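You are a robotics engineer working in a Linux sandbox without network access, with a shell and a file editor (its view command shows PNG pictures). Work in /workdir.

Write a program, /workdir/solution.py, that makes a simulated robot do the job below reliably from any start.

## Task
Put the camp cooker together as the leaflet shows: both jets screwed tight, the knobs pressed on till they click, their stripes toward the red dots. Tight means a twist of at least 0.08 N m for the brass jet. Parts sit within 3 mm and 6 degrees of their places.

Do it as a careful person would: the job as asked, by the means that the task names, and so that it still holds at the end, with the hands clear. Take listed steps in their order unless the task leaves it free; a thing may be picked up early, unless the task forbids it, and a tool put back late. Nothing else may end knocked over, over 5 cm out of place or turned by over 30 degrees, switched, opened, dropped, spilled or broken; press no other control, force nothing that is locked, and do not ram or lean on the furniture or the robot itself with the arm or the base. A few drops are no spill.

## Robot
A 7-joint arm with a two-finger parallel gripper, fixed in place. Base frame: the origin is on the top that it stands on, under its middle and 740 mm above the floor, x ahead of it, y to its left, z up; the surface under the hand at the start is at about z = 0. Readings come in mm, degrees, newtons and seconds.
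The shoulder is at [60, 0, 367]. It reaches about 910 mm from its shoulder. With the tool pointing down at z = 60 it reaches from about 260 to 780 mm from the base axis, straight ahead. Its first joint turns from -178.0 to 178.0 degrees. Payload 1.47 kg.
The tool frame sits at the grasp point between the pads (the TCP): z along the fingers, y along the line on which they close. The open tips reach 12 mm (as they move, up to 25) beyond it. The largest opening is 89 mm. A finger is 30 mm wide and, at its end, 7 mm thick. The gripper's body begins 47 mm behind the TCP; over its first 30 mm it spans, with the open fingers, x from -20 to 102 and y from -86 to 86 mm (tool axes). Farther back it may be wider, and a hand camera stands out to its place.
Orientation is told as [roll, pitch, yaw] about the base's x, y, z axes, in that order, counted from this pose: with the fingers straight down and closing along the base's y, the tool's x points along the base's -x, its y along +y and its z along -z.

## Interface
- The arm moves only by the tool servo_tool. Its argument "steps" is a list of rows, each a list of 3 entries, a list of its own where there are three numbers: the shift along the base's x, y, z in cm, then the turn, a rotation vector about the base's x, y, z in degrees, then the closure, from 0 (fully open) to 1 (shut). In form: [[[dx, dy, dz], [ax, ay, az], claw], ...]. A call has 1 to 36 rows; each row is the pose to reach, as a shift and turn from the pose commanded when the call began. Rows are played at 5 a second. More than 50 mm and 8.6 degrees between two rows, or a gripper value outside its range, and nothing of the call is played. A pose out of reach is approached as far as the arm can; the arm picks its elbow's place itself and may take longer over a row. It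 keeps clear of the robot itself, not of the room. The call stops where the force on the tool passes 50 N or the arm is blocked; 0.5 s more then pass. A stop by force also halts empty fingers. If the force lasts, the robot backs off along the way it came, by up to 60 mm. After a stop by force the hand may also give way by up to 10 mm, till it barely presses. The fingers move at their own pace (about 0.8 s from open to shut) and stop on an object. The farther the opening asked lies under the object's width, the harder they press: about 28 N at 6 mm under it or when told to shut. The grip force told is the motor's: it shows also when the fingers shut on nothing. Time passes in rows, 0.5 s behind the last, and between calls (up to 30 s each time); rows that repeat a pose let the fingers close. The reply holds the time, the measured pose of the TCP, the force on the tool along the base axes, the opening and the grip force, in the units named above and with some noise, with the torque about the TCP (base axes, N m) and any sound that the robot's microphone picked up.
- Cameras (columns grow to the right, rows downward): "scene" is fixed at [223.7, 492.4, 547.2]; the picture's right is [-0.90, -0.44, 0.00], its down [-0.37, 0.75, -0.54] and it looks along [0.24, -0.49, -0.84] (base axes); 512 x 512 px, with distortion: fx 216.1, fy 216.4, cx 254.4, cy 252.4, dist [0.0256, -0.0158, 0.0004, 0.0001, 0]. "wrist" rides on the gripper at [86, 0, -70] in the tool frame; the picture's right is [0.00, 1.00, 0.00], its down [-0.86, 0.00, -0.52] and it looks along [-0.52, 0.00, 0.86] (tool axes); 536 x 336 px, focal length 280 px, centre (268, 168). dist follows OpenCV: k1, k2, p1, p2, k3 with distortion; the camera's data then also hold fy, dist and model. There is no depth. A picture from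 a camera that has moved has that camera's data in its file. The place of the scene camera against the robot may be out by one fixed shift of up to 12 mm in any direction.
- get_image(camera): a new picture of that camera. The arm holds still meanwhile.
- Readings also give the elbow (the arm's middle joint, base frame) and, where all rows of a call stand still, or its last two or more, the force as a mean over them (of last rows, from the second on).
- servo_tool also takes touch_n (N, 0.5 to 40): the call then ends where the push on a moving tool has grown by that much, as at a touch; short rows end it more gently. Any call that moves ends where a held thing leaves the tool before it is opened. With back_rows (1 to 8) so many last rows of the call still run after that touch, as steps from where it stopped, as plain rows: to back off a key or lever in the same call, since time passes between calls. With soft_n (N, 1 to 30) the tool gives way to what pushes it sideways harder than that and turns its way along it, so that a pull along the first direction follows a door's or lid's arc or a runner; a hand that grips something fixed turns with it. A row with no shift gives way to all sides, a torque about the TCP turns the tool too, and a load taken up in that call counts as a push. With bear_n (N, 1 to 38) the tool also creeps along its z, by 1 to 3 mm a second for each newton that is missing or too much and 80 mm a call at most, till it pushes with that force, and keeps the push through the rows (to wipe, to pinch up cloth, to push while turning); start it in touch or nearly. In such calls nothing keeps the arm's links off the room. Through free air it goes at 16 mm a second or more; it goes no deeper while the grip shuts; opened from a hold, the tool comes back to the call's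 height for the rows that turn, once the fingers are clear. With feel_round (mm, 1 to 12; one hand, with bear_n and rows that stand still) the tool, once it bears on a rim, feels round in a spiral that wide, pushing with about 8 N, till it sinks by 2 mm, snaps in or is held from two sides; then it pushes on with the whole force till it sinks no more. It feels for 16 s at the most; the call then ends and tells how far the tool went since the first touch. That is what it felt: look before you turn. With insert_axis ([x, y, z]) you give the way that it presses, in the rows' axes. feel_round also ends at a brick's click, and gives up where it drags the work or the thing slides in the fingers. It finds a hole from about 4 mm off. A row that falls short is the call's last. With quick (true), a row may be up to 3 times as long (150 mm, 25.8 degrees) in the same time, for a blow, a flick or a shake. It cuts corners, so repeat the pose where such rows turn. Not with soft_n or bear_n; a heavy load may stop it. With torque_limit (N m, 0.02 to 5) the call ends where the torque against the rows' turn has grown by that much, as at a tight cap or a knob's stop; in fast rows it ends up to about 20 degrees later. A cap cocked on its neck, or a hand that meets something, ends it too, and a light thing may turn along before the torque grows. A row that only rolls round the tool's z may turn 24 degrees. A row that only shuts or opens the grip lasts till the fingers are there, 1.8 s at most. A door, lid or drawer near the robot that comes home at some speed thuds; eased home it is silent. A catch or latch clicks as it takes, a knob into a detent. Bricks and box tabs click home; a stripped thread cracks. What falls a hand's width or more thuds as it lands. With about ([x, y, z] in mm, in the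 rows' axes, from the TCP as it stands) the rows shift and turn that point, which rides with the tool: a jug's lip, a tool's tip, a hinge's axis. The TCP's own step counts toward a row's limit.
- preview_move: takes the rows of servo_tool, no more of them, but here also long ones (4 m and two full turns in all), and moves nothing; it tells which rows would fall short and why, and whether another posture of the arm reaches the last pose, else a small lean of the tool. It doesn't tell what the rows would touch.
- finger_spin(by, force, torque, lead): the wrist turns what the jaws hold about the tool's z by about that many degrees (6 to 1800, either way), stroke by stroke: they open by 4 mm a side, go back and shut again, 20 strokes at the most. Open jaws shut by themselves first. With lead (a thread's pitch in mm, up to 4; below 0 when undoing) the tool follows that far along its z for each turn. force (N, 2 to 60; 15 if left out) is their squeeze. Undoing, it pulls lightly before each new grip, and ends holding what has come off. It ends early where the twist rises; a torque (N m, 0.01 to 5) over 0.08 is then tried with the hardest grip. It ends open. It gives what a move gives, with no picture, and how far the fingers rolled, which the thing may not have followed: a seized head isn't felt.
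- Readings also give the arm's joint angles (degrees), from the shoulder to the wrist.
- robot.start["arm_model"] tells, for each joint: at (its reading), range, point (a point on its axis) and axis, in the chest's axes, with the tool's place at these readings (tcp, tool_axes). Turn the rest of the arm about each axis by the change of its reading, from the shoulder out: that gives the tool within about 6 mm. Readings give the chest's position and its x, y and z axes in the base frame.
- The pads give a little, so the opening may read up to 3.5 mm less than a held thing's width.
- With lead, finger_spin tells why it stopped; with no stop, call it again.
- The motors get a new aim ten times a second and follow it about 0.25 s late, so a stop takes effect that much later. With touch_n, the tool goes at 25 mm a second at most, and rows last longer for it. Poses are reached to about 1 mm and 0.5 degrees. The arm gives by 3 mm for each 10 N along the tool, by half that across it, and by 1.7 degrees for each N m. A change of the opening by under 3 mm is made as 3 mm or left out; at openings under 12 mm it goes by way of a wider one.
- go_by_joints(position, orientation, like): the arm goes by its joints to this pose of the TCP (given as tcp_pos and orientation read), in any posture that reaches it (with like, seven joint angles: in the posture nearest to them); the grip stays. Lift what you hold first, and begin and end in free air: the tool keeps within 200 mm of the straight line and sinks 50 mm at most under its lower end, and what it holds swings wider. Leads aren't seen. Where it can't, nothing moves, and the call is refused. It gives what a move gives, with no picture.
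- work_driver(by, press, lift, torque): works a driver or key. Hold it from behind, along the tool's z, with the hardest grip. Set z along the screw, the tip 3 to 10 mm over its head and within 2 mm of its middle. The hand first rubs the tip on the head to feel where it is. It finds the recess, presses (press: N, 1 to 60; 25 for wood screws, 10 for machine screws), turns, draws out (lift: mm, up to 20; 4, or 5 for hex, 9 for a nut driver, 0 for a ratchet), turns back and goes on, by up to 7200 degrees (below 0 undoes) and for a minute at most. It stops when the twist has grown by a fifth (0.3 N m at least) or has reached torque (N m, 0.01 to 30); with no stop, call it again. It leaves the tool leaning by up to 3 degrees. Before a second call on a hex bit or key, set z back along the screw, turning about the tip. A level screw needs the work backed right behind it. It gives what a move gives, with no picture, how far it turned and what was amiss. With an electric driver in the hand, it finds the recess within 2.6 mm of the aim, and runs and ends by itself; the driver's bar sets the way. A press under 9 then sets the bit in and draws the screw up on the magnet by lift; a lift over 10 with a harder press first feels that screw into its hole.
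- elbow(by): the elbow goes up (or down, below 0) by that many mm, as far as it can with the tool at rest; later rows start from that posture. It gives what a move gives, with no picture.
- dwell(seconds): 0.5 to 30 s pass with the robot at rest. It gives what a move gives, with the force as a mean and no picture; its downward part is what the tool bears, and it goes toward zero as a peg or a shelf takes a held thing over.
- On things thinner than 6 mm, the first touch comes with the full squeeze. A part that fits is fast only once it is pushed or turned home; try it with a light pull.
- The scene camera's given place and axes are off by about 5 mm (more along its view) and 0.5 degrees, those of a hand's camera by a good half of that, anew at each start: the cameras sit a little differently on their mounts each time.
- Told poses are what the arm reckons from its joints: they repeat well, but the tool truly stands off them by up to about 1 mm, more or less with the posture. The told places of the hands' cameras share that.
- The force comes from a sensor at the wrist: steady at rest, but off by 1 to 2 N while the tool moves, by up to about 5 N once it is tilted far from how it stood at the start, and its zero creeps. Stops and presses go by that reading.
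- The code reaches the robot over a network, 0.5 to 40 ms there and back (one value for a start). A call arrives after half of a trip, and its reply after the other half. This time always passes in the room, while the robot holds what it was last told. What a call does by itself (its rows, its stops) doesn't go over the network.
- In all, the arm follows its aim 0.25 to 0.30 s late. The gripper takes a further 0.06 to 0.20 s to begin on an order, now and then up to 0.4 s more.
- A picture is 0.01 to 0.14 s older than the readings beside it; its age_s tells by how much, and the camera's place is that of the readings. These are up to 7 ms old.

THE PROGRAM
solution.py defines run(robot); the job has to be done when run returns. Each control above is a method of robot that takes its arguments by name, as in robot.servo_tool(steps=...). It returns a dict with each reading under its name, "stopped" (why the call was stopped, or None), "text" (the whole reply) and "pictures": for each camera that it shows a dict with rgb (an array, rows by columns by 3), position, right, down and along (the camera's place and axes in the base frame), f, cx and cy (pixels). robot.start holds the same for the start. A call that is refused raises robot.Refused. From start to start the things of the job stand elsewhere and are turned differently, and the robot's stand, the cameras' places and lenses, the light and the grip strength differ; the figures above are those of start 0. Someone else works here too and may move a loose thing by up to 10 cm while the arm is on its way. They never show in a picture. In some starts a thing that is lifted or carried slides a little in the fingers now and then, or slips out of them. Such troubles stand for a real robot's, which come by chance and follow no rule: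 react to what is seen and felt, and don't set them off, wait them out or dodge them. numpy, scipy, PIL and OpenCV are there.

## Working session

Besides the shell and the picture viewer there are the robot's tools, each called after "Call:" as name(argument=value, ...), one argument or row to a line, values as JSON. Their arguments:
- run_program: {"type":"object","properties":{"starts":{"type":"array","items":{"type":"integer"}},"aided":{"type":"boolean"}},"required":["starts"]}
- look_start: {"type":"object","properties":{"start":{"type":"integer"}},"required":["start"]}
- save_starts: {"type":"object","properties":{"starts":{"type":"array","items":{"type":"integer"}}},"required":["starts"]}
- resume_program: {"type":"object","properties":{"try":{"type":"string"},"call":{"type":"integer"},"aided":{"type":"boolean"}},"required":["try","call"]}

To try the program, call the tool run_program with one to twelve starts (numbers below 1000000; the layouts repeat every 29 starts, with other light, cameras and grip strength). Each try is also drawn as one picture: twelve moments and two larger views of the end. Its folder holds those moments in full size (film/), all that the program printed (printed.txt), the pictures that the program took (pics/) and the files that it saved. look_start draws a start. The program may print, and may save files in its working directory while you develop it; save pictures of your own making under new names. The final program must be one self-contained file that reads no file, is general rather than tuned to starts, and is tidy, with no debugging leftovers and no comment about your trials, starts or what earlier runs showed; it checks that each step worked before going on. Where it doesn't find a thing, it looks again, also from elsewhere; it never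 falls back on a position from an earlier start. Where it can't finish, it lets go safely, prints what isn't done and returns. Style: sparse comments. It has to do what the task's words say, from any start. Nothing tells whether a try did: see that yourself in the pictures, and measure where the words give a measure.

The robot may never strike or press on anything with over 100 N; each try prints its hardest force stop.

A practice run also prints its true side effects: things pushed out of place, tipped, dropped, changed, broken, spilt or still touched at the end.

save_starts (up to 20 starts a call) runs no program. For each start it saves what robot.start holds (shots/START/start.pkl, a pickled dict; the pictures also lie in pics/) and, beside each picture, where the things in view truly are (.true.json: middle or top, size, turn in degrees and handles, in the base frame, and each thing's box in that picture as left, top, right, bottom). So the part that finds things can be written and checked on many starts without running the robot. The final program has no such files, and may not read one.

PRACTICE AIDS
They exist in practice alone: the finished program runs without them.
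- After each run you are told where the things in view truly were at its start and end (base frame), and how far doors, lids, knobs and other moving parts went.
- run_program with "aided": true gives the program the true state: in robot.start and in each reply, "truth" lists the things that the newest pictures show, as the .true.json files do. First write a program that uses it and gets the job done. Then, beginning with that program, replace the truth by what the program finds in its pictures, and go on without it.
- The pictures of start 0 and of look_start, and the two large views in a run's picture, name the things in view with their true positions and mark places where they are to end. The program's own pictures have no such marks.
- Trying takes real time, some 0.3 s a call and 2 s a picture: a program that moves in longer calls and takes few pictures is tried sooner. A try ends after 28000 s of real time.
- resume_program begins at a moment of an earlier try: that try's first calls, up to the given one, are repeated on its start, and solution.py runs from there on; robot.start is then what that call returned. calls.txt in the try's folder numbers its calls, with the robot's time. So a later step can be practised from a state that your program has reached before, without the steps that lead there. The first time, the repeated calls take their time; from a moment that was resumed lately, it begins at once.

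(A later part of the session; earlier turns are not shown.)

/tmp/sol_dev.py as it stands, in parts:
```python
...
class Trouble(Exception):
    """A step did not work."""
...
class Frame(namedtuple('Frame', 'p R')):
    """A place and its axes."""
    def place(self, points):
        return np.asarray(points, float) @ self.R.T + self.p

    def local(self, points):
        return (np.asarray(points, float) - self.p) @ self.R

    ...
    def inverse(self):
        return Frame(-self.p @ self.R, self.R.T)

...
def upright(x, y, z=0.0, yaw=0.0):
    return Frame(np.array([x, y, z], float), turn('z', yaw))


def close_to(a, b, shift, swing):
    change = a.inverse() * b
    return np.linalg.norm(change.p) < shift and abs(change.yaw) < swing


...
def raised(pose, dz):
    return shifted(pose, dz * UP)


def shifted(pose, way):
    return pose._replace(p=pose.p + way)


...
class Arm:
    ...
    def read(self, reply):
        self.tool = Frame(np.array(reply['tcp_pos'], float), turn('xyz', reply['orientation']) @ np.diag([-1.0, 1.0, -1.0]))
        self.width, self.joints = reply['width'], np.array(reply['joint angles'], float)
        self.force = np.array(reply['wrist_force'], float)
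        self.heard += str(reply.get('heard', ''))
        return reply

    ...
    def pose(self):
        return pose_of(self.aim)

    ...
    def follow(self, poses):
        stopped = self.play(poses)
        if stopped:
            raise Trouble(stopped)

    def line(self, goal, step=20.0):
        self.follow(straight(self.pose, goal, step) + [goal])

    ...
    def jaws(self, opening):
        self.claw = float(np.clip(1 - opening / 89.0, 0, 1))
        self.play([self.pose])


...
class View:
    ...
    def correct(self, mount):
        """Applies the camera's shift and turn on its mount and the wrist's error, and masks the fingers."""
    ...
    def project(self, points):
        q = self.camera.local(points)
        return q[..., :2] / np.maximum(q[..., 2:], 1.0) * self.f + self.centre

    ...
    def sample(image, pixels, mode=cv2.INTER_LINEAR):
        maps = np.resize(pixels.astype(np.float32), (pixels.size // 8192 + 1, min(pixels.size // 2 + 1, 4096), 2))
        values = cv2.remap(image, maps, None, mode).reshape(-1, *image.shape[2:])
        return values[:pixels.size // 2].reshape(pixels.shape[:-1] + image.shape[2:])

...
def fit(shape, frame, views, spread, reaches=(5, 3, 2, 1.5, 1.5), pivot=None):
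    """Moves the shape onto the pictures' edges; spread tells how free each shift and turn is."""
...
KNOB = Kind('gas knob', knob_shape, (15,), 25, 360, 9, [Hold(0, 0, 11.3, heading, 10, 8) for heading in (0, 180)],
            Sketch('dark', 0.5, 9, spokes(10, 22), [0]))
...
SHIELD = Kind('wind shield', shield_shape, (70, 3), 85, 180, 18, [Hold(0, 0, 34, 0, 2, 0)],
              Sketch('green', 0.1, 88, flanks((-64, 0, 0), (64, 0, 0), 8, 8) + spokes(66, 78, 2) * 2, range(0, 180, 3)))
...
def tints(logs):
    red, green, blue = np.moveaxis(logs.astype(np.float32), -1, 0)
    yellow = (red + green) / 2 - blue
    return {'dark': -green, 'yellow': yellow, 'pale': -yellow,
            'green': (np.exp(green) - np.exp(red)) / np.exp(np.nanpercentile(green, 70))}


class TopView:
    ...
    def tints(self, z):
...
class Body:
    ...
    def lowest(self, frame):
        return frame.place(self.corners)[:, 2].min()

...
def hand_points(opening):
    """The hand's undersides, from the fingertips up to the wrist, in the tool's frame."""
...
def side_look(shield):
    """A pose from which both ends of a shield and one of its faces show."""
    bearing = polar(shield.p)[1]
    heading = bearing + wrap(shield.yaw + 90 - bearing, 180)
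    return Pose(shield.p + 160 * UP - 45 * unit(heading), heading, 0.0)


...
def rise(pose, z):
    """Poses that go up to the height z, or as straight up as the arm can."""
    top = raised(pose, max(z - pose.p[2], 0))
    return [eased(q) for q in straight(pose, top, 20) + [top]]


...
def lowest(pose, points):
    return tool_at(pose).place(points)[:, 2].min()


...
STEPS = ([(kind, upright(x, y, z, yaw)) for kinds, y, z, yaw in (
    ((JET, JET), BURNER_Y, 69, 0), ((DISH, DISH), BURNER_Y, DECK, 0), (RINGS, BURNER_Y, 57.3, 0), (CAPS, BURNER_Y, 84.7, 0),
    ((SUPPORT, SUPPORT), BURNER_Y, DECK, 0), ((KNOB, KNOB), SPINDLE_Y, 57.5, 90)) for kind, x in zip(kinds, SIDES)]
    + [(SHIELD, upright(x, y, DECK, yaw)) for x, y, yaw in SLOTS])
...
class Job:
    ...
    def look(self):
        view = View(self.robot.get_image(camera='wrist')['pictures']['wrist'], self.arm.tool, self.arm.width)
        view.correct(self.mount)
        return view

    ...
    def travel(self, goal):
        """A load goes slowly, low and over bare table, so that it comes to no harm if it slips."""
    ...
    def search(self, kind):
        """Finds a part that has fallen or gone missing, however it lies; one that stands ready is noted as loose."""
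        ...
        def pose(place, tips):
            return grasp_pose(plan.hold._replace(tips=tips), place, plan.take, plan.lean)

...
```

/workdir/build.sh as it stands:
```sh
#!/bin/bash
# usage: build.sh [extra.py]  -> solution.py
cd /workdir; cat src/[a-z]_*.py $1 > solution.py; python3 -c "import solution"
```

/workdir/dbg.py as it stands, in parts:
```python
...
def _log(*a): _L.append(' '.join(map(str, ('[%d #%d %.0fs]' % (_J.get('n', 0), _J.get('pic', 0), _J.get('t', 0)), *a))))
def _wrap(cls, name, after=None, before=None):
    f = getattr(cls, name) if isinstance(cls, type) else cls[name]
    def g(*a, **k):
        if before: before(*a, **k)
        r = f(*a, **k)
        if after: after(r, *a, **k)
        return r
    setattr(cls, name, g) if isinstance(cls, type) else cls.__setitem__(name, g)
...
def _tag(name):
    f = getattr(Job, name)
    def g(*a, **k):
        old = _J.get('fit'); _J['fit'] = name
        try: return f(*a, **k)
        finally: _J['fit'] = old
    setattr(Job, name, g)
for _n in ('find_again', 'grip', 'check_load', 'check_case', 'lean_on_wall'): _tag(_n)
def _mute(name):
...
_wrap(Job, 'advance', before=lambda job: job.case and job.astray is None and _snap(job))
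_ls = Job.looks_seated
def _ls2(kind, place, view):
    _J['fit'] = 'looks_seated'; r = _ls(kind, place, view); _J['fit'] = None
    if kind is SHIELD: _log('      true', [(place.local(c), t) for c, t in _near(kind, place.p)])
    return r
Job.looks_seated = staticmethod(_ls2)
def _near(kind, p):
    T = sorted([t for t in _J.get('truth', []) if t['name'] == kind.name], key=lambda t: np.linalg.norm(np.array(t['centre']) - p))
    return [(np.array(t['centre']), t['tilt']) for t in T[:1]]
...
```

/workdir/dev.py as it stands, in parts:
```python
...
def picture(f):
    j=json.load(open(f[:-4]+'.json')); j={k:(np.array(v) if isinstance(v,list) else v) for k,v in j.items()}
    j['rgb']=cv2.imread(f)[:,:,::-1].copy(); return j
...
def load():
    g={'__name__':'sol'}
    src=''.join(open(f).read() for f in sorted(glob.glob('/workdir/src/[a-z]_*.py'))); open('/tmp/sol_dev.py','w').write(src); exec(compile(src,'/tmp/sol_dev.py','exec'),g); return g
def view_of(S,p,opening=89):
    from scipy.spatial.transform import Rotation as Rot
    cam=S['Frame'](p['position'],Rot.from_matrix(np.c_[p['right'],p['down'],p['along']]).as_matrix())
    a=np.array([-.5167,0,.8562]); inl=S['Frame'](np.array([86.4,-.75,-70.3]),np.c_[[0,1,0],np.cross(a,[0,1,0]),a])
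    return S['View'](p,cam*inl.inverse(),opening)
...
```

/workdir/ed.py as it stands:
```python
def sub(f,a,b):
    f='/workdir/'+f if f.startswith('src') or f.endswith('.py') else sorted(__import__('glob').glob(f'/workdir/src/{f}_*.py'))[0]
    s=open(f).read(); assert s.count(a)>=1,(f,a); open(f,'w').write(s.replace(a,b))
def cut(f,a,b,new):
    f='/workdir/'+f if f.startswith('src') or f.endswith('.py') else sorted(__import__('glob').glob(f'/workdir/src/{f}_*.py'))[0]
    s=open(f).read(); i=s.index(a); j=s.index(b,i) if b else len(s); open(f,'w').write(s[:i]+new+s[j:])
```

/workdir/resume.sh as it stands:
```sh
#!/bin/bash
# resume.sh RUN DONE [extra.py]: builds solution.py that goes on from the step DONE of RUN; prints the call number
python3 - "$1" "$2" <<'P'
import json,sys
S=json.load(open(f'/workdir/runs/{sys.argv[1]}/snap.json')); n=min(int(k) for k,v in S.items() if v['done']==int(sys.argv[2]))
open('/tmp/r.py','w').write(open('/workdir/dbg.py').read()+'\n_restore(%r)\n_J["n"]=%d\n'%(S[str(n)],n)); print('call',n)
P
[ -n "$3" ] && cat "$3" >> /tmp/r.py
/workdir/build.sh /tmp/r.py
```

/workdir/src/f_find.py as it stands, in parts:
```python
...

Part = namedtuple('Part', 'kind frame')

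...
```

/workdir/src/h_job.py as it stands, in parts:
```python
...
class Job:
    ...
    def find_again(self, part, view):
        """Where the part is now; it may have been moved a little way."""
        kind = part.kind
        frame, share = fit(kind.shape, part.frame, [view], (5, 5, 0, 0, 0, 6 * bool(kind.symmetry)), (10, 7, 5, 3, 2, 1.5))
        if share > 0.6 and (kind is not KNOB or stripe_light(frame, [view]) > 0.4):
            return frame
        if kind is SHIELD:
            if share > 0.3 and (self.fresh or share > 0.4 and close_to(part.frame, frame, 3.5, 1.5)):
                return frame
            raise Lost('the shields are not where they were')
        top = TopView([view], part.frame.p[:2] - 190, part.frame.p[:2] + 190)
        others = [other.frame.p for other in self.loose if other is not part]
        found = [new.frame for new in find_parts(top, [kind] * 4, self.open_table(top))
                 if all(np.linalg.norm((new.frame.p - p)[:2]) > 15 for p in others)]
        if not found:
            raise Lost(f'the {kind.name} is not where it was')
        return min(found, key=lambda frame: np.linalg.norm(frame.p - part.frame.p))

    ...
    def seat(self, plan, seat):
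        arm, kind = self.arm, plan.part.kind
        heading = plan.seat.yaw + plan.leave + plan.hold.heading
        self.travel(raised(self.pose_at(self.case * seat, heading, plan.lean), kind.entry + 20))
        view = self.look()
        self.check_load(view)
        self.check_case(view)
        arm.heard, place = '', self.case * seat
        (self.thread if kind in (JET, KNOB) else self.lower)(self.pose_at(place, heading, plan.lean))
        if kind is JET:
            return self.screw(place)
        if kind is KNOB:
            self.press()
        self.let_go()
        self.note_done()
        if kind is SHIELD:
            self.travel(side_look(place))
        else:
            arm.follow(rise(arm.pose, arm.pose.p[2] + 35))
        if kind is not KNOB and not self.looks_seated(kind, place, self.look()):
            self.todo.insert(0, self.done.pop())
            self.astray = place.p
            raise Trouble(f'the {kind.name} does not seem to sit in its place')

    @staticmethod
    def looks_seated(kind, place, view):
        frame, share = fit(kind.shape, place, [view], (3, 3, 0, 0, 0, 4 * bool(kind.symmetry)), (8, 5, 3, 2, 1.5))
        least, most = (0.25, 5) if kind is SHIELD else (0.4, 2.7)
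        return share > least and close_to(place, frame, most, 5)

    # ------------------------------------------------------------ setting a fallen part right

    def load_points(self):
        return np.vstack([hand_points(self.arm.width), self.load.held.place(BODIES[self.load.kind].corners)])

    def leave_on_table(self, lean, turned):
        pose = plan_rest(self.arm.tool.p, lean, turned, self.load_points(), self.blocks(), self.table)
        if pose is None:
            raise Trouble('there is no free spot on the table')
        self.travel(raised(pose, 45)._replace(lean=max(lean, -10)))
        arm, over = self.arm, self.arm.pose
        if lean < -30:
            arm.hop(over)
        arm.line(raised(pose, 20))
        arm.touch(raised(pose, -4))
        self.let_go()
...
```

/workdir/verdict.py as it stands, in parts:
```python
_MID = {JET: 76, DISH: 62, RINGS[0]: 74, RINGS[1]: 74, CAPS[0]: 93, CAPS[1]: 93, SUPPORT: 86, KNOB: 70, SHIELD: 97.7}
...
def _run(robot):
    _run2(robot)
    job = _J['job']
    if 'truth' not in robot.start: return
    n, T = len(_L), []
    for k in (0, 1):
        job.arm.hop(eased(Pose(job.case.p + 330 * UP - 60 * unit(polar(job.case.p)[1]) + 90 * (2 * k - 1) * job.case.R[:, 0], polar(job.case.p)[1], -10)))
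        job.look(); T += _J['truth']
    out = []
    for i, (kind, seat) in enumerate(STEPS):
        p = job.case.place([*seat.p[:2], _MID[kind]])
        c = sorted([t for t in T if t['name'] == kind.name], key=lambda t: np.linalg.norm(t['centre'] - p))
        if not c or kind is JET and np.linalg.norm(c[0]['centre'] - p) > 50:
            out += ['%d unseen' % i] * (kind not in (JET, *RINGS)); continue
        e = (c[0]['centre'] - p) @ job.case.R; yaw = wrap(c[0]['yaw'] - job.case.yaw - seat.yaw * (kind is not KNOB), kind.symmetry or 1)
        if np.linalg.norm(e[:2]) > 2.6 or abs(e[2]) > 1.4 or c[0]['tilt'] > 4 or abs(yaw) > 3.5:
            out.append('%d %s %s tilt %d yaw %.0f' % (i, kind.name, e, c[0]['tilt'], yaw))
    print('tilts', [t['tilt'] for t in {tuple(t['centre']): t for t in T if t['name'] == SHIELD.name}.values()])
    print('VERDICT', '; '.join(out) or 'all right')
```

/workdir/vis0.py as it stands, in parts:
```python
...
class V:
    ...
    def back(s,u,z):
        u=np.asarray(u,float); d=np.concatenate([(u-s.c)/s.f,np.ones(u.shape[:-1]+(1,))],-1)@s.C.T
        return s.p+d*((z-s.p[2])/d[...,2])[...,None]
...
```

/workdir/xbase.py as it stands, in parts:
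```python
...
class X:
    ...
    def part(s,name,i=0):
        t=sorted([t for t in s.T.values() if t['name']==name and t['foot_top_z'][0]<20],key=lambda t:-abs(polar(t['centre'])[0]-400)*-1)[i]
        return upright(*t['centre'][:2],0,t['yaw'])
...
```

```bash
cd /workdir && ./py <<'E'
import dev,pickle,numpy as np,cv2,json,glob,re,os
S=dev.load(); globals().update({k:v for k,v in S.items() if not k.startswith('__')})
ims=[]
for run in sorted(glob.glob('runs/049*'))+['runs/052_start40','runs/053_start40']:
    L=open(run+'/log.txt').read().split('\n'); snap=json.load(open(run+'/snap.json'))
    fs=sorted(glob.glob(run+'/pics/*wrist.png'),key=lambda f:int(os.path.basename(f).split('_')[0]))
    for a,b in zip(L,L[1:]):
        if 'WIND SHIELD' in a and 'find_again' in b:
            n=int(a[1:].split()[0]); k=int(b.split('#')[1].split()[0]); xy=np.array(re.search(r'SHIELD \[(.*?)\]',a).group(1).split(),float)
            if str(n) not in snap: continue
            d=snap[str(n)]; fr=min((Frame(np.array(f[0]),np.array(f[1])) for nm,f in d['loose'] if nm==SHIELD.name),key=lambda f:np.linalg.norm(f.p[:2]-xy))
            call=int(b[1:].split()[0])
            f=fs[k-(len([x for x in L if '#' in x])>0 and not os.path.basename(fs[0]).startswith('000'))]
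            v=dev.view_of(S,dev.picture(f),15); v.correct(np.array(d['mount']))
            out=[]
            for reaches in ((10,7,5,3,2,1.5),(4,3,2,1.5),(2.5,2,1.5)):
                g,sh=fit(SHIELD.shape,fr,[v],(5,5,0,0,0,6),reaches); e=fr.inverse()*g; out.append('%s %.1f %.2f'%(e.p[:2].round(1),e.yaw,sh))
            print(run[5:],os.path.basename(f)[:4],b.split('find_again')[1][-5:],'|',' | '.join(out))
E
```

```text
049_start29 377_  0.57 | [-0.1  0.6] 0.3 0.58 | [-0.2  0.6] 0.3 0.58 | [-0.2  0.6] 0.3 0.59
049_start29 413_  0.67 | [0.5 0.6] -0.1 0.67 | [0.5 0.6] -0.1 0.68 | [0.5 0.6] -0.1 0.66
049_start29 433_  0.46 | [ 0.1 -1.3] 0.7 0.46 | [ 0.7 -0.9] -0.1 0.57 | [ 0.7 -0.8] -0.1 0.58
049_start29 469_  0.59 | [-1.3  1.5] -0.1 0.60 | [-0.5  0.6] -0.4 0.60 | [-0.6  0.5] -0.4 0.61
049_start29 551_  0.45 | [-0.4 -0.7] -0.1 0.44 | [-0.5 -0.7] -0.1 0.44 | [-0.4 -0.7] -0.1 0.45
049_start29 587_  0.57 | [-0.9  0.6] 1.0 0.57 | [-1.   0.5] 0.8 0.60 | [-0.4  0.3] 0.6 0.47
049_start29 607_  0.53 | [-1.5  1.9] 0.4 0.54 | [-0.9 -0.6] -0.4 0.41 | [-0.9 -0.6] -0.3 0.42
049_start29 643_  0.53 | [-2.3  0.2] 0.4 0.53 | [-1.1  0.2] 0.1 0.53 | [-1.   0.2] 0.1 0.54
049_start29 664_  0.63 | [ 1.2 -0.8] 0.2 0.63 | [ 1.2 -0.8] 0.2 0.63 | [ 1.2 -0.8] 0.2 0.63
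049_start34 522_  0.61 | [-0.3 -0.3] 0.1 0.62 | [-0.3 -0.3] 0.1 0.61 | [-0.3 -0.3] 0.1 0.62
049_start34 542_  0.54 | [-0.2  0.6] -0.3 0.54 | [-0.2  0.6] -0.3 0.54 | [-0.2  0.5] -0.3 0.56
049_start34 578_  0.55 | [-1.  0.] 0.0 0.55 | [-1.  0.] 0.0 0.55 | [0.2 0. ] -0.2 0.53
049_start34 599_  0.61 | [-0.6  0.6] 0.1 0.61 | [-0.5  0.1] -0.3 0.51 | [-0.3  0. ] -0.2 0.48
049_start34 629_  0.65 | [0.  0.5] -0.1 0.65 | [0.  0.5] -0.1 0.69 | [-0.2  0.4] -0.1 0.67
049_start39 351_  0.72 | [0.2 0.4] 0.1 0.72 | [0.2 0.4] 0.1 0.72 | [0.2 0.4] 0.1 0.72
049_start39 369_  0.66 | [0.  1.7] -0.1 0.66 | [0.2 1. ] -0.6 0.49 | [ 0.2 -0.2] 0.4 0.50
049_start39 391_  0.62 | [-0.3  2.5] 1.3 0.61 | [0.7 0.2] -0.1 0.36 | [0.7 0.1] -0.1 0.37
049_start39 415_  0.64 | [0.2 0.7] -0.1 0.63 | [0.2 0.7] -0.1 0.63 | [0.2 0.7] -0.1 0.63
049_start40 395_  0.57 | [-1.3 -1.8] -0.1 0.58 | [-1.3 -1.8] -0.1 0.57 | [-1.1  0.8] -1.8 0.32
049_start40 431_  0.69 | [-1.5 -1.7] -0.0 0.69 | [-1.5  0.1] -1.5 0.41 | [-1.5 -1.5] -0.3 0.64
049_start40 448_  0.50 | [-0.6 -0. ] 0.4 0.48 | [-0.6 -0. ] 0.4 0.50 | [-0.6 -0. ] 0.4 0.49
049_start40 484_  0.55 | [0.2 0.4] 0.1 0.54 | [0.2 0.4] 0.1 0.53 | [0.2 0.4] 0.1 0.55
049_start40 504_  0.54 | [-0.4  0.9] 0.3 0.56 | [-0.1  0.1] 0.1 0.37 | [-0.1  0.2] -0.0 0.39
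049_start40 540_  0.32 | [-0.4 -0.4] 0.6 0.32 | [-0.   0.4] 0.2 0.52 | [-0.   0.4] 0.2 0.52
049_start40 562_  0.63 | [-0.2  1.1] -0.3 0.57 | [0.4 1.1] -0.4 0.59 | [0.3 0.8] 0.0 0.63
049_start41 428_  0.74 | [0.7 0.2] 0.1 0.74 | [0.7 0.2] 0.1 0.73 | [-0.5  0.2] -0.2 0.71
049_start41 448_  0.56 | [-0.6  0.7] 0.2 0.59 | [0.9 0.8] -0.1 0.55 | [-0.3 -0.1] -0.0 0.48
049_start41 484_  0.53 | [1.  0.6] -0.1 0.55 | [-0.6  0.6] 0.3 0.53 | [-0.1 -0.2] -0.0 0.47
049_start41 506_  0.61 | [-0.6 -0.4] 0.2 0.60 | [-0.7 -0.4] 0.2 0.59 | [-0.6 -0.4] 0.2 0.61
049_start41 534_  0.58 | [0.2 0. ] 0.0 0.57 | [0.2 0. ] 0.1 0.58 | [0.2 0. ] 0.1 0.57
049_start41 569_  0.58 | [-0.8 -0.1] 0.4 0.54 | [ 0.3 -0.1] 0.2 0.57 | [ 0.3 -0.1] 0.2 0.56
052_start40 396_  0.37 | [-1.1  0.3] -2.2 0.39 | [-1.1 -0.2] -1.8 0.39 | [-1.   0.1] -1.8 0.38
052_start40 432_  0.65 | [-1.2 -1.7] -0.0 0.64 | [-1.2  0. ] -1.7 0.41 | [-0.8  0.4] -1.4 0.28
052_start40 454_  0.56 | [-0.1  0.5] 0.2 0.56 | [-0.1  0.5] 0.2 0.56 | [-0.1  0.5] 0.1 0.53
052_start40 478_  0.40 | [-0.9 -1.4] 0.4 0.40 | [-0.5 -0.4] 0.0 0.57 | [-0.5 -0.4] 0.0 0.57
052_start40 514_  0.42 | [0.1 0.2] 0.5 0.42 | [0.1 0.1] 0.1 0.50 | [0.  0.1] 0.1 0.50
052_start40 540_  0.56 | [-0.7  0.7] 0.3 0.55 | [-0.6  0.6] 0.3 0.56 | [-0.3  0.5] 0.3 0.46
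053_start40 396_  0.37 | [-1.1  0.3] -2.2 0.39 | [-1.1 -0.2] -1.8 0.39 | [-1.   0.1] -1.8 0.38
053_start40 432_  0.64 | [-1.4 -1.8] -0.0 0.64 | [-1.4  0.1] -1.7 0.40 | [-0.5  0.7] -1.1 0.31
053_start40 480_  0.68 | [-0.7  0.9] -0.1 0.68 | [-0.7  0.9] -0.2 0.71 | [-0.7  0.1] 0.1 0.44
053_start40 524_  0.51 | [0.3 1. ] -0.0 0.50 | [0.3 1. ] -0.0 0.50 | [-0.7 -0.3] 0.4 0.44
053_start40 571_  0.59 | [0.3 0.9] 0.2 0.60 | [0.5 0.9] 0.2 0.53 | [0.1 0.8] -0.1 0.47
```

```bash
cd /workdir && ./py <<'E'
from ed import *
sub('h',"""        frame, share = fit(kind.shape, part.frame, [view], (5, 5, 0, 0, 0, 6 * bool(kind.symmetry)), (10, 7, 5, 3, 2, 1.5))
""","""        fits = [fit(kind.shape, part.frame * upright(0, aside), [view], (5, 5, 0, 0, 0, 6 * bool(kind.symmetry)), reaches)
                for aside in (0, -2, 2) for reaches in ((10, 7, 5, 3, 2, 1.5), (4, 3, 2, 1.5))]
        frame, share = max(fits, key=lambda found: found[1])
""")
cut('h',"        if kind is SHIELD:\n            self.travel(side_look(place))","    # ------------------------------------------------------------ setting a fallen",'''        arm.follow(rise(arm.pose, arm.pose.p[2] + 35))
        if not (self.steady(place) if kind is SHIELD else kind is KNOB or self.looks_seated(kind, place)):
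            self.todo.insert(0, self.done.pop())
            self.astray = place.p
            raise Trouble(f'the {kind.name} does not seem to sit in its place')

    def looks_seated(self, kind, place):
        frame, share = fit(kind.shape, place, [self.look()], (3, 3, 0, 0, 0, 4 * bool(kind.symmetry)), (8, 5, 3, 2, 1.5))
        return share > 0.4 and close_to(place, frame, 2.7, 5)

    def steady(self, place):
        """Tells whether a shield stands in the slot; if it has tipped to one side, a finger eases its bead back."""
        arm, over, across = self.arm, self.arm.pose, place.R[:, 1]
        low = shifted(over, -place.local(arm.tool.place([0, 0, 22]))[1] * across)
        low = raised(low, place.p[2] + 75 - lowest(low, hand_points(26)))
        for _ in range(3):
            aside = bead_offset(place, self.look())
            if aside is None or abs(aside) < 4:
                break
            arm.jaws(26)
            arm.line(low)
            arm.line(shifted(low, -11.4 * np.sign(aside) * across), 1)
            arm.line(low, 3)
            arm.line(over)
        return aside is not None

''')
sub('f',"Part = namedtuple('Part', 'kind frame')",'''def bead_offset(place, view):
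    """How far a shield's bead stands to the side of its place, or None where no bead shows."""
    asides = np.arange(-14, 14.1, 0.5)
    points = place.place([[(x, y, 82) for x in range(-64, 65, 4)] for y in asides])
    green = view.sample(tints(np.log(view.rgb + 8))['green'], view.project(points))
    merit = np.clip(np.minimum(green[7:-11], green[11:-7]) - np.maximum(green[:-18], green[18:]), -0.05, 0.1).mean(1)
    return asides[9 + merit.argmax()] if merit.max() > 0.035 else None


Part = namedtuple('Part', 'kind frame')''')
cut('dbg.py',"_ls = Job.looks_seated","def _near(",'''_tag('looks_seated')
_wrap(globals(), 'bead_offset', lambda r, place, view: _log('      bead', r, [(place.local(c), t) for c, t in _near(SHIELD, place.p)]))
''')
E
ls src; sed -n 1,5p ed.py; grep -n "bead_offset" src/*.py
./resume.sh 049_start33 11
```

```text
a_arm.py
b_view.py
c_shapes.py
d_case.py
e_parts.py
f_find.py
f_stray.py
g_room.py
g_stray.py
h_job.py
def sub(f,a,b):
    f='/workdir/'+f if f.startswith('src') or f.endswith('.py') else sorted(__import__('glob').glob(f'/workdir/src/{f}_*.py'))[0]
    s=open(f).read(); assert s.count(a)>=1,(f,a); open(f,'w').write(s.replace(a,b))
def cut(f,a,b,new):
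    f='/workdir/'+f if f.startswith('src') or f.endswith('.py') else sorted(__import__('glob').glob(f'/workdir/src/{f}_*.py'))[0]
src/f_find.py:73:def bead_offset(place, view):
src/h_job.py:386:            aside = bead_offset(place, self.look())
call 316
```

```bash
cd /workdir && python3 -c "
import json;S=json.load(open('runs/049_start33/snap.json'));print([(k,v['done']) for k,v in S.items()])"; sed -n '/^\[31[0-9]/,$p' runs/049_start33/log.txt | cut -c1-140 | head -20
```

```text
[('48', 0), ('68', 1), ('91', 2), ('112', 3), ('131', 4), ('154', 5), ('177', 6), ('203', 7), ('221', 8), ('244', 9), ('261', 10), ('281', 10), ('316', 11), ('325', 11), ('357', 11), ('358', 11), ('390', 11), ('391', 11), ('423', 11), ('424', 11), ('456', 11), ('457', 11), ('489', 11), ('494', 11), ('526', 11), ('527', 11)]
[312 #57 690s] heard snap [-7.7, -8.9, 32.7]
[316 #57 694s] GAS KNOB [222.7 -52.7] cost 24 lean 18 detour r169 b-17 t-48 r388 b-39 t-30
[322 #58 707s]     find_again [ 2.6  2.3 -0.8] [ -3.9   0.1 -11.8] 0.85
[322 #58 707s] GAS KNOB [221.7 -56.1] cost 23 lean 15 detour r168 b-18 t-35 r387 b-39 t-30
[324 #59 712s]     find_again [0. 0. 0.] [0. 0. 0.] 0.00
[324 #59 712s] TROUBLE there is no clear way to move the gas knob
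[357 #69 749s] SURVEY 4 of 5 [286.8 181.6   0.6] -101.6 [-0.2 -1.2  5.7  0.1  0.  -0.1 -0.   0.1  0.6] [564. 194.   0.]
[357 #69 749s] TROUBLE there is no clear way to move the gas knob
[390 #79 789s] SURVEY 4 of 5 [286.7 181.9   0.7] -101.7 [-0.2 -1.2  5.7  0.1  0.  -0.1 -0.   0.1  0.6] [562. 184.   0.]
[390 #79 789s] TROUBLE there is no clear way to move the gas knob
[423 #89 825s] SURVEY 5 of 5 [286.5 181.7   0.4] -101.6 [-0.2 -1.2  5.7  0.1  0.  -0.1 -0.   0.1  0.6] [564. 194.   0.]
[423 #89 825s] TROUBLE there is no clear way to move the gas knob
[456 #99 864s] SURVEY 5 of 5 [286.3 181.8   0.4] -101.6 [-0.2 -1.2  5.7  0.1  0.  -0.1 -0.   0.1  0.6] [562. 184.   0.]
[456 #99 864s] TROUBLE there is no clear way to move the gas knob
[489 #109 902s] SURVEY 5 of 5 [286.4 181.7   0.4] -101.7 [-0.2 -1.2  5.7  0.1  0.  -0.1 -0.   0.1  0.6] [562. 184.   0.]
[489 #109 902s] GAS KNOB [  -1.1 -686.8] cost 16 lean 0 detour r689 b-95 t-12 r389 b-40 t0
[491 #110 911s]     find_again [ 0.1 -1.6  0. ] [-0.   0.   2.7] 0.28
[491 #110 911s] GAS KNOB [  14.2 -588.1] cost 10 lean 18  r590 b-94 t108 r174 b43 t-55
[493 #111 918s]     find_again [ 0.8  1.4 -0.3] [-1.   0.  -2.9] 0.31
[493 #111 918s] TROUBLE the gas knob is not where it was
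```

```bash
cd /workdir && ./py <<'E'
import pickle,numpy as np
T=pickle.load(open('truth.pkl','rb'))
P=[(t['name'],*t['centre']) for k,v in (T.items() if isinstance(T,dict) else enumerate(T)) for t in v]
import collections
for n in sorted({p[0] for p in P}):
    a=np.array([p[1:] for p in P if p[0]==n],float); r=np.hypot(a[:,0]-60,a[:,1]); b=np.degrees(np.arctan2(a[:,1],a[:,0]-60))
    print(n,len(a),'x',a[:,0].min(),a[:,0].max(),'y',a[:,1].min(),a[:,1].max(),'r %.0f %.0f b %.0f %.0f'%(r.min(),r.max(),b.min(),b.max()))
E
cat > /tmp/r.py <<E
$(cat dbg.py verdict.py)
E
python3 - <<'P'
import json
S=json.load(open('/workdir/runs/049_start33/snap.json'))
open('/tmp/r.py','a').write('\n_restore(%r)\n_J["n"]=325\n_J["lines"]=25\n'%S['325'])
P
./build.sh /tmp/r.py
```

```text
brass jet 31 x 51.0 536.0 y -424.0 120.0 r 150 564 b -92 16
cooker case 20 x 267.0 377.0 y -26.0 206.0 r 207 349 b -5 41
cooker leaflet 9 x 582.0 661.0 y 11.0 223.0 r 545 627 b 1 23
drip dish 40 x -16.0 593.0 y -311.0 657.0 r 282 749 b -43 99
gas knob 35 x 10.0 554.0 y -550.0 126.0 r 148 640 b -102 19
large burner cap 20 x 135.0 522.0 y -459.0 -140.0 r 171 556 b -78 -34
large burner ring 20 x 61.0 509.0 y -547.0 -142.0 r 180 689 b -90 -32
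pan support 40 x 62.0 607.0 y -444.0 506.0 r 273 638 b -75 90
shield rack 11 x 303.0 461.0 y 263.0 513.0 r 439 618 b 36 65
small burner cap 20 x 43.0 621.0 y -380.0 -56.0 r 231 569 b -93 -8
small burner ring 20 x 83.0 566.0 y -467.0 31.0 r 191 627 b -87 5
wind shield 80 x 242.0 524.0 y 260.0 524.0 r 365 666 b 32 70
```

Call:
resume_program(
  try="049_start33",
  call=325,
  aided=true,
)

```text
start 33: the program ran to its end; ended at 1185 s after 240 calls; force stops 0; side effects: none; picture: runs/054_start33/film.png
truly, at the start (base frame, mm): cooker case middle [282.0, 174.0, 39.0], turned -101.0 degrees; drip dish middle [77.0, 551.0, 7.0], turned -175.0 degrees; large burner ring middle [437.0, -289.0, 17.0], turned -109.0 degrees; large burner cap middle [324.0, -318.0, 8.0], turned -120.0 degrees; pan support middle [210.0, 455.0, 31.0], turned -58.0 degrees; drip dish middle [463.0, -97.0, 7.0], turned -82.0 degrees; small burner ring middle [308.0, -142.0, 17.0], turned -98.0 degrees; small burner cap middle [621.0, -93.0, 8.0], turned -82.0 degrees; pan support middle [581.0, -261.0, 31.0], turned -139.0 degrees; wind shield middle [364.0, 471.0, 49.0], turned -88.0 degrees; wind shield middle [406.0, 472.0, 49.0], turned -88.0 degrees; wind shield middle [448.0, 473.0, 49.0], turned -88.0 degrees; wind shield middle [490.0, 474.0, 49.0], turned -88.0 degrees; brass jet middle [467.0, 120.0, 7.0], turned -27.0 degrees; gas knob middle [221.0, -55.0, 13.0], turned 162.0 degrees; brass jet middle [479.0, 30.0, 7.0], turned -156.0 degrees
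truly, at the end (base frame, mm): cooker case middle [282.0, 173.0, 39.0], turned -101.0 degrees; drip dish middle [281.0, 99.0, 62.0], turned 103.0 degrees; large burner ring middle [311.0, 256.0, 74.0], turned -21.0 degrees; large burner cap middle [311.0, 257.0, 93.0], turned -21.0 degrees; pan support middle [279.0, 99.0, 86.0], turned -101.0 degrees; drip dish middle [310.0, 257.0, 62.0], turned -4.0 degrees; small burner ring middle [280.0, 100.0, 74.0], turned -39.0 degrees; small burner cap middle [280.0, 100.0, 93.0], turned 57.0 degrees; pan support middle [311.0, 257.0, 86.0], turned -11.0 degrees; wind shield middle [322.0, 335.0, 98.0], turned 169.0 degrees; wind shield middle [391.0, 236.0, 98.0], turned -101.0 degrees; wind shield middle [361.0, 88.0, 98.0], turned -101.0 degrees; wind shield middle [261.0, 23.0, 98.0], turned 169.0 degrees; gas knob middle [188.0, 117.0, 70.0], turned -101.0 degrees; gas knob middle [218.0, 274.0, 70.0], turned -100.0 degrees; cooker leaflet middle [659.0, 184.0, 133.0], turned -92.0 degrees
tilts [0, 2, 0, 2]
VERDICT 2 drip dish [-0.8 -4.6 -0. ] tilt 0 yaw -0; 4 large burner ring [ 0.  -3.4 -0. ] tilt 0 yaw -0; 6 large burner cap [-1.  -3.6 -0. ] tilt 0 yaw -0; 8 pan support [-1.  -3.6 -0. ] tilt 0 yaw 1; 9 pan support [ 0.2 -3.1 -0. ] tilt 0 yaw 1; 10 gas knob [ 1.1 -4.  -0. ] tilt 0 yaw 2; 12 wind shield [ 0.3 -4.6  0.3] tilt 0 yaw 1; 13 wind shield [-0.6 -2.9  0.3] tilt 2 yaw 1; 14 wind shield [-1.4 -2.4  0.3] tilt 0 yaw 1
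[325 #0 0s] NO PLAN TROUBLE gas knob [193.2  -9.    0. ]
[343 #4 754s] SEEK gas knob 1.70 [192.8  -7.8  12.9] tilt 1 [(array([192.,  -8.,  13.]), 0)]
[343 #4 754s] DRAG
[368 #8 815s] SEEK gas knob 1.76 [186.7 -54.5  13. ] tilt 0 [(array([186., -55.,  13.]), 0)]
[368 #8 815s] GAS KNOB [186.5 -54.3] cost 26 lean 21 detour r136 b-23 t1 r389 b-40 t0
[529 #42 1120s] SEEK wind shield 2.00 [491.4 474.4  48.7] tilt 0 [(array([491., 474.,  49.]), 0)]
END 1185.2 todo []
```

```bash
cd /workdir && cut -c1-150 runs/054_start33/log.txt | tail -62
```

```text
[402 #13 890s]     check_load [-0.2  0.2 -0.7] [ 0. -0.  0.] 0.53
[402 #13 890s]     check_case [ 2.6  1.  -1.2] [0.  0.  0.2] 0.75
[404 #13 896s] heard snap [0.6, 0.0, 1.1]
[404 #13 896s]     felt [ 0.  -0.4 -0.9]
[408 #13 900s] WIND SHIELD [367.1 471. ] cost 9 lean 0  r562 b56 t33 r426 b51 t-63
[410 #14 905s]     find_again [-1.2 -0.1  0. ] [-0.   0.  -0.2] 0.78
[410 #14 905s]     find_again [-1.2 -0.1  0. ] [-0.   0.  -0.2] 0.79
[410 #14 905s]     find_again [-3.2 -0.1  0. ] [-0.   0.  -0.2] 0.78
[410 #14 905s]     find_again [-0.4 -0.3 -0. ] [-0.   0.  -0.2] 0.53
[410 #14 905s]     find_again [ 0.8 -0.1 -0. ] [-0.   0.  -0.2] 0.78
[410 #14 905s]     find_again [ 0.8 -0.1 -0. ] [-0.   0.  -0.2] 0.79
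[418 #15 918s]     grip [ 0.   0.2 -0. ] [0.  0.  0.5] 0.72
[419 #15 920s]     width 2.1
[421 #16 926s]     check_load [-0.  -0.4 -2. ] [-0.  0. -0.] 0.69
[421 #16 926s]     check_case [-3.9 -1.9 -0.4] [-0.  -0.  -0.2] 0.51
[423 #16 933s]     touch [ 0.3 -0.4  4.8] [-0.1  0.1  0.5] w 2.1
[427 #17 937s]       bead -1.0 [(array([ 0.2, -1.5, 42.3]), 0)]
[427 #17 937s] WIND SHIELD [409.3 471.5] cost 9 lean 0  r586 b53 t37 r405 b35 t42
[429 #18 940s]     find_again [-1.6 -0.6 -0. ] [ 0.  0. -0.] 0.57
[429 #18 940s]     find_again [ 0.3 -0.6  0. ] [ 0.   0.  -0.5] 0.49
[429 #18 940s]     find_again [-3.6 -0.6 -0. ] [ 0.  0. -0.] 0.57
[429 #18 940s]     find_again [-1.1 -0.8 -0. ] [-0.  -0.   0.3] 0.53
[429 #18 940s]     find_again [ 0.4 -0.6  0. ] [ 0.  0. -0.] 0.58
[429 #18 940s]     find_again [ 0.3 -0.5  0. ] [-0. -0.  0.] 0.58
[435 #19 952s]     grip [-0.  0.  0.] [ 0. -0.  0.] 0.62
[436 #19 953s]     width 2.1
[438 #20 959s]     check_load [-0.  -0.1  0.1] [-0. -0. -0.] 0.75
[438 #20 959s]     check_case [ 0.9  1.2 -0. ] [-0.  0.  0.] 0.43
[440 #20 964s]     touch [ 0.1  0.3 20.2] [ 0.2 -0.5  0.3] w 2.1
[443 #20 971s]     touch [-0.1  0.2  5.5] [0.  0.1 1.1] w 2.1
[447 #21 975s]       bead -4.5 [(array([ 1.1, -2.6, 42.7]), 3)]
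[453 #22 983s]       bead -6.5 [(array([ 1.3, -3.6, 41.7]), 5)]
[459 #23 991s]       bead 2.0 [(array([ 1.5,  0.6, 42.7]), 2)]
[459 #23 991s] WIND SHIELD [451.3 472.1] cost 1 lean 0  r613 b50 t40 r312 b16 t61
[461 #24 996s]     find_again [-1.9 -1.  -0. ] [ 0.  -0.  -0.2] 0.57
[461 #24 996s]     find_again [ 0.2 -0.9  0. ] [ 0.  -0.  -0.6] 0.49
[461 #24 996s]     find_again [-1.3 -0.9 -0. ] [-0.   0.   0.3] 0.49
[461 #24 996s]     find_again [-1.3 -0.9 -0. ] [-0.   0.   0.3] 0.49
[461 #24 996s]     find_again [ 0.1 -1.   0. ] [ 0.  -0.  -0.1] 0.56
[461 #24 996s]     find_again [ 0.1 -1.   0. ] [ 0.  -0.  -0.1] 0.56
[469 #25 1010s]     grip [ 0.   0.2 -0. ] [0.  0.  0.6] 0.72
[470 #25 1011s]     width 2.1
[473 #26 1021s]     check_load [0.  0.  0.4] [ 0. -0. -0.] 0.83
[473 #26 1021s]     check_case [-0.4  2.2 -0.2] [ 0. -0.  0.] 0.52
[475 #26 1028s]     touch [ 0.3 -0.6  5.7] [0.  0.2 0.5] w 2.1
[479 #27 1032s]       bead 5.0 [(array([-0.4,  1.9, 41.6]), 5)]
[485 #28 1040s]       bead -1.5 [(array([ 0.2, -1.1, 42.6]), 0)]
[529 #42 1120s] SEEK wind shield 2.00 [491.4 474.4  48.7] tilt 0 [(array([491., 474.,  49.]), 0)]
[529 #42 1120s] WIND SHIELD [491.4 474.7] cost 3 lean 6  r642 b47 t42 r204 b6 t-18
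[531 #43 1130s]     find_again [-0.3  0.3  0. ] [-0.  -0.  -0.1] 0.67
[531 #43 1130s]     find_again [-0.3  0.3  0. ] [-0.  -0.  -0.1] 0.67
[531 #43 1130s]     find_again [-2.3  0.3  0. ] [-0.  -0.  -0.1] 0.67
[531 #43 1130s]     find_again [ 0.   0.4 -0. ] [-0.  -0.  -0.9] 0.51
[531 #43 1130s]     find_again [ 1.7  0.2 -0. ] [-0.  -0.  -0.1] 0.67
[531 #43 1130s]     find_again [ 0.4  0.1 -0. ] [0.  0.  1.9] 0.45
[539 #44 1144s]     grip [-0.6  0.1  0.1] [ 0.  -0.   0.2] 0.57
[540 #44 1145s]     width 2.1
[545 #45 1158s]     check_load [-0.1  0.1 -1.1] [0. 0. 0.] 0.43
[545 #45 1158s]     check_case [ 1.3  1.7 -0.2] [-0.  0. -0.] 0.48
[547 #45 1166s]     touch [-0.   0.2  5.4] [-0.5  0.   0.7] w 2.1
[551 #46 1170s]       bead -6.0 [(array([-1.5, -2.5, 41.7]), 5)]
[557 #47 1178s]       bead 2.0 [(array([-1.3,  1.6, 42.7]), 2)]
```

```bash
cd /workdir && ./py <<'E'
from ed import *
sub('verdict.py',"    out = []\n","""    out = []
    def near(kind, p): return min([t for t in T if t['name'] == kind.name], key=lambda t: np.linalg.norm(t['centre'] - p), default=None)
    pairs = [(np.array([*s.p[:2], _MID[k]]), near(k, job.case.place([*s.p[:2], _MID[k]]))) for k, s in STEPS[2:12]]
    pairs = [(a, np.array(t['centre'], float)) for a, t in pairs if t and np.linalg.norm(t['centre'] - job.case.place(a)) < 9]
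    if len(pairs) > 3:
        x = least_squares(lambda x: np.concatenate([(upright(x[0], x[1], 0, x[2]).place(a) - b)[:2] for a, b in pairs]), [*job.case.p[:2], job.case.yaw], loss='soft_l1').x
        job.case = upright(x[0], x[1], 0, x[2])
""")
sub('dbg.py',"for _n in ('find_again', 'grip'","for _n in ('grip'")
sub('dbg.py',"_tag('looks_seated')","_tag('looks_seated')\n_wrap(Job, 'find_again', lambda r, job, part, view: _log('    again', part.frame.local(r.p), '%.1f' % (r.yaw - part.frame.yaw)))")
E
(cat dbg.py verdict.py; echo "_J['lines']=12")>/tmp/x.py; ./build.sh /tmp/x.py
```

```text
(no output)
```

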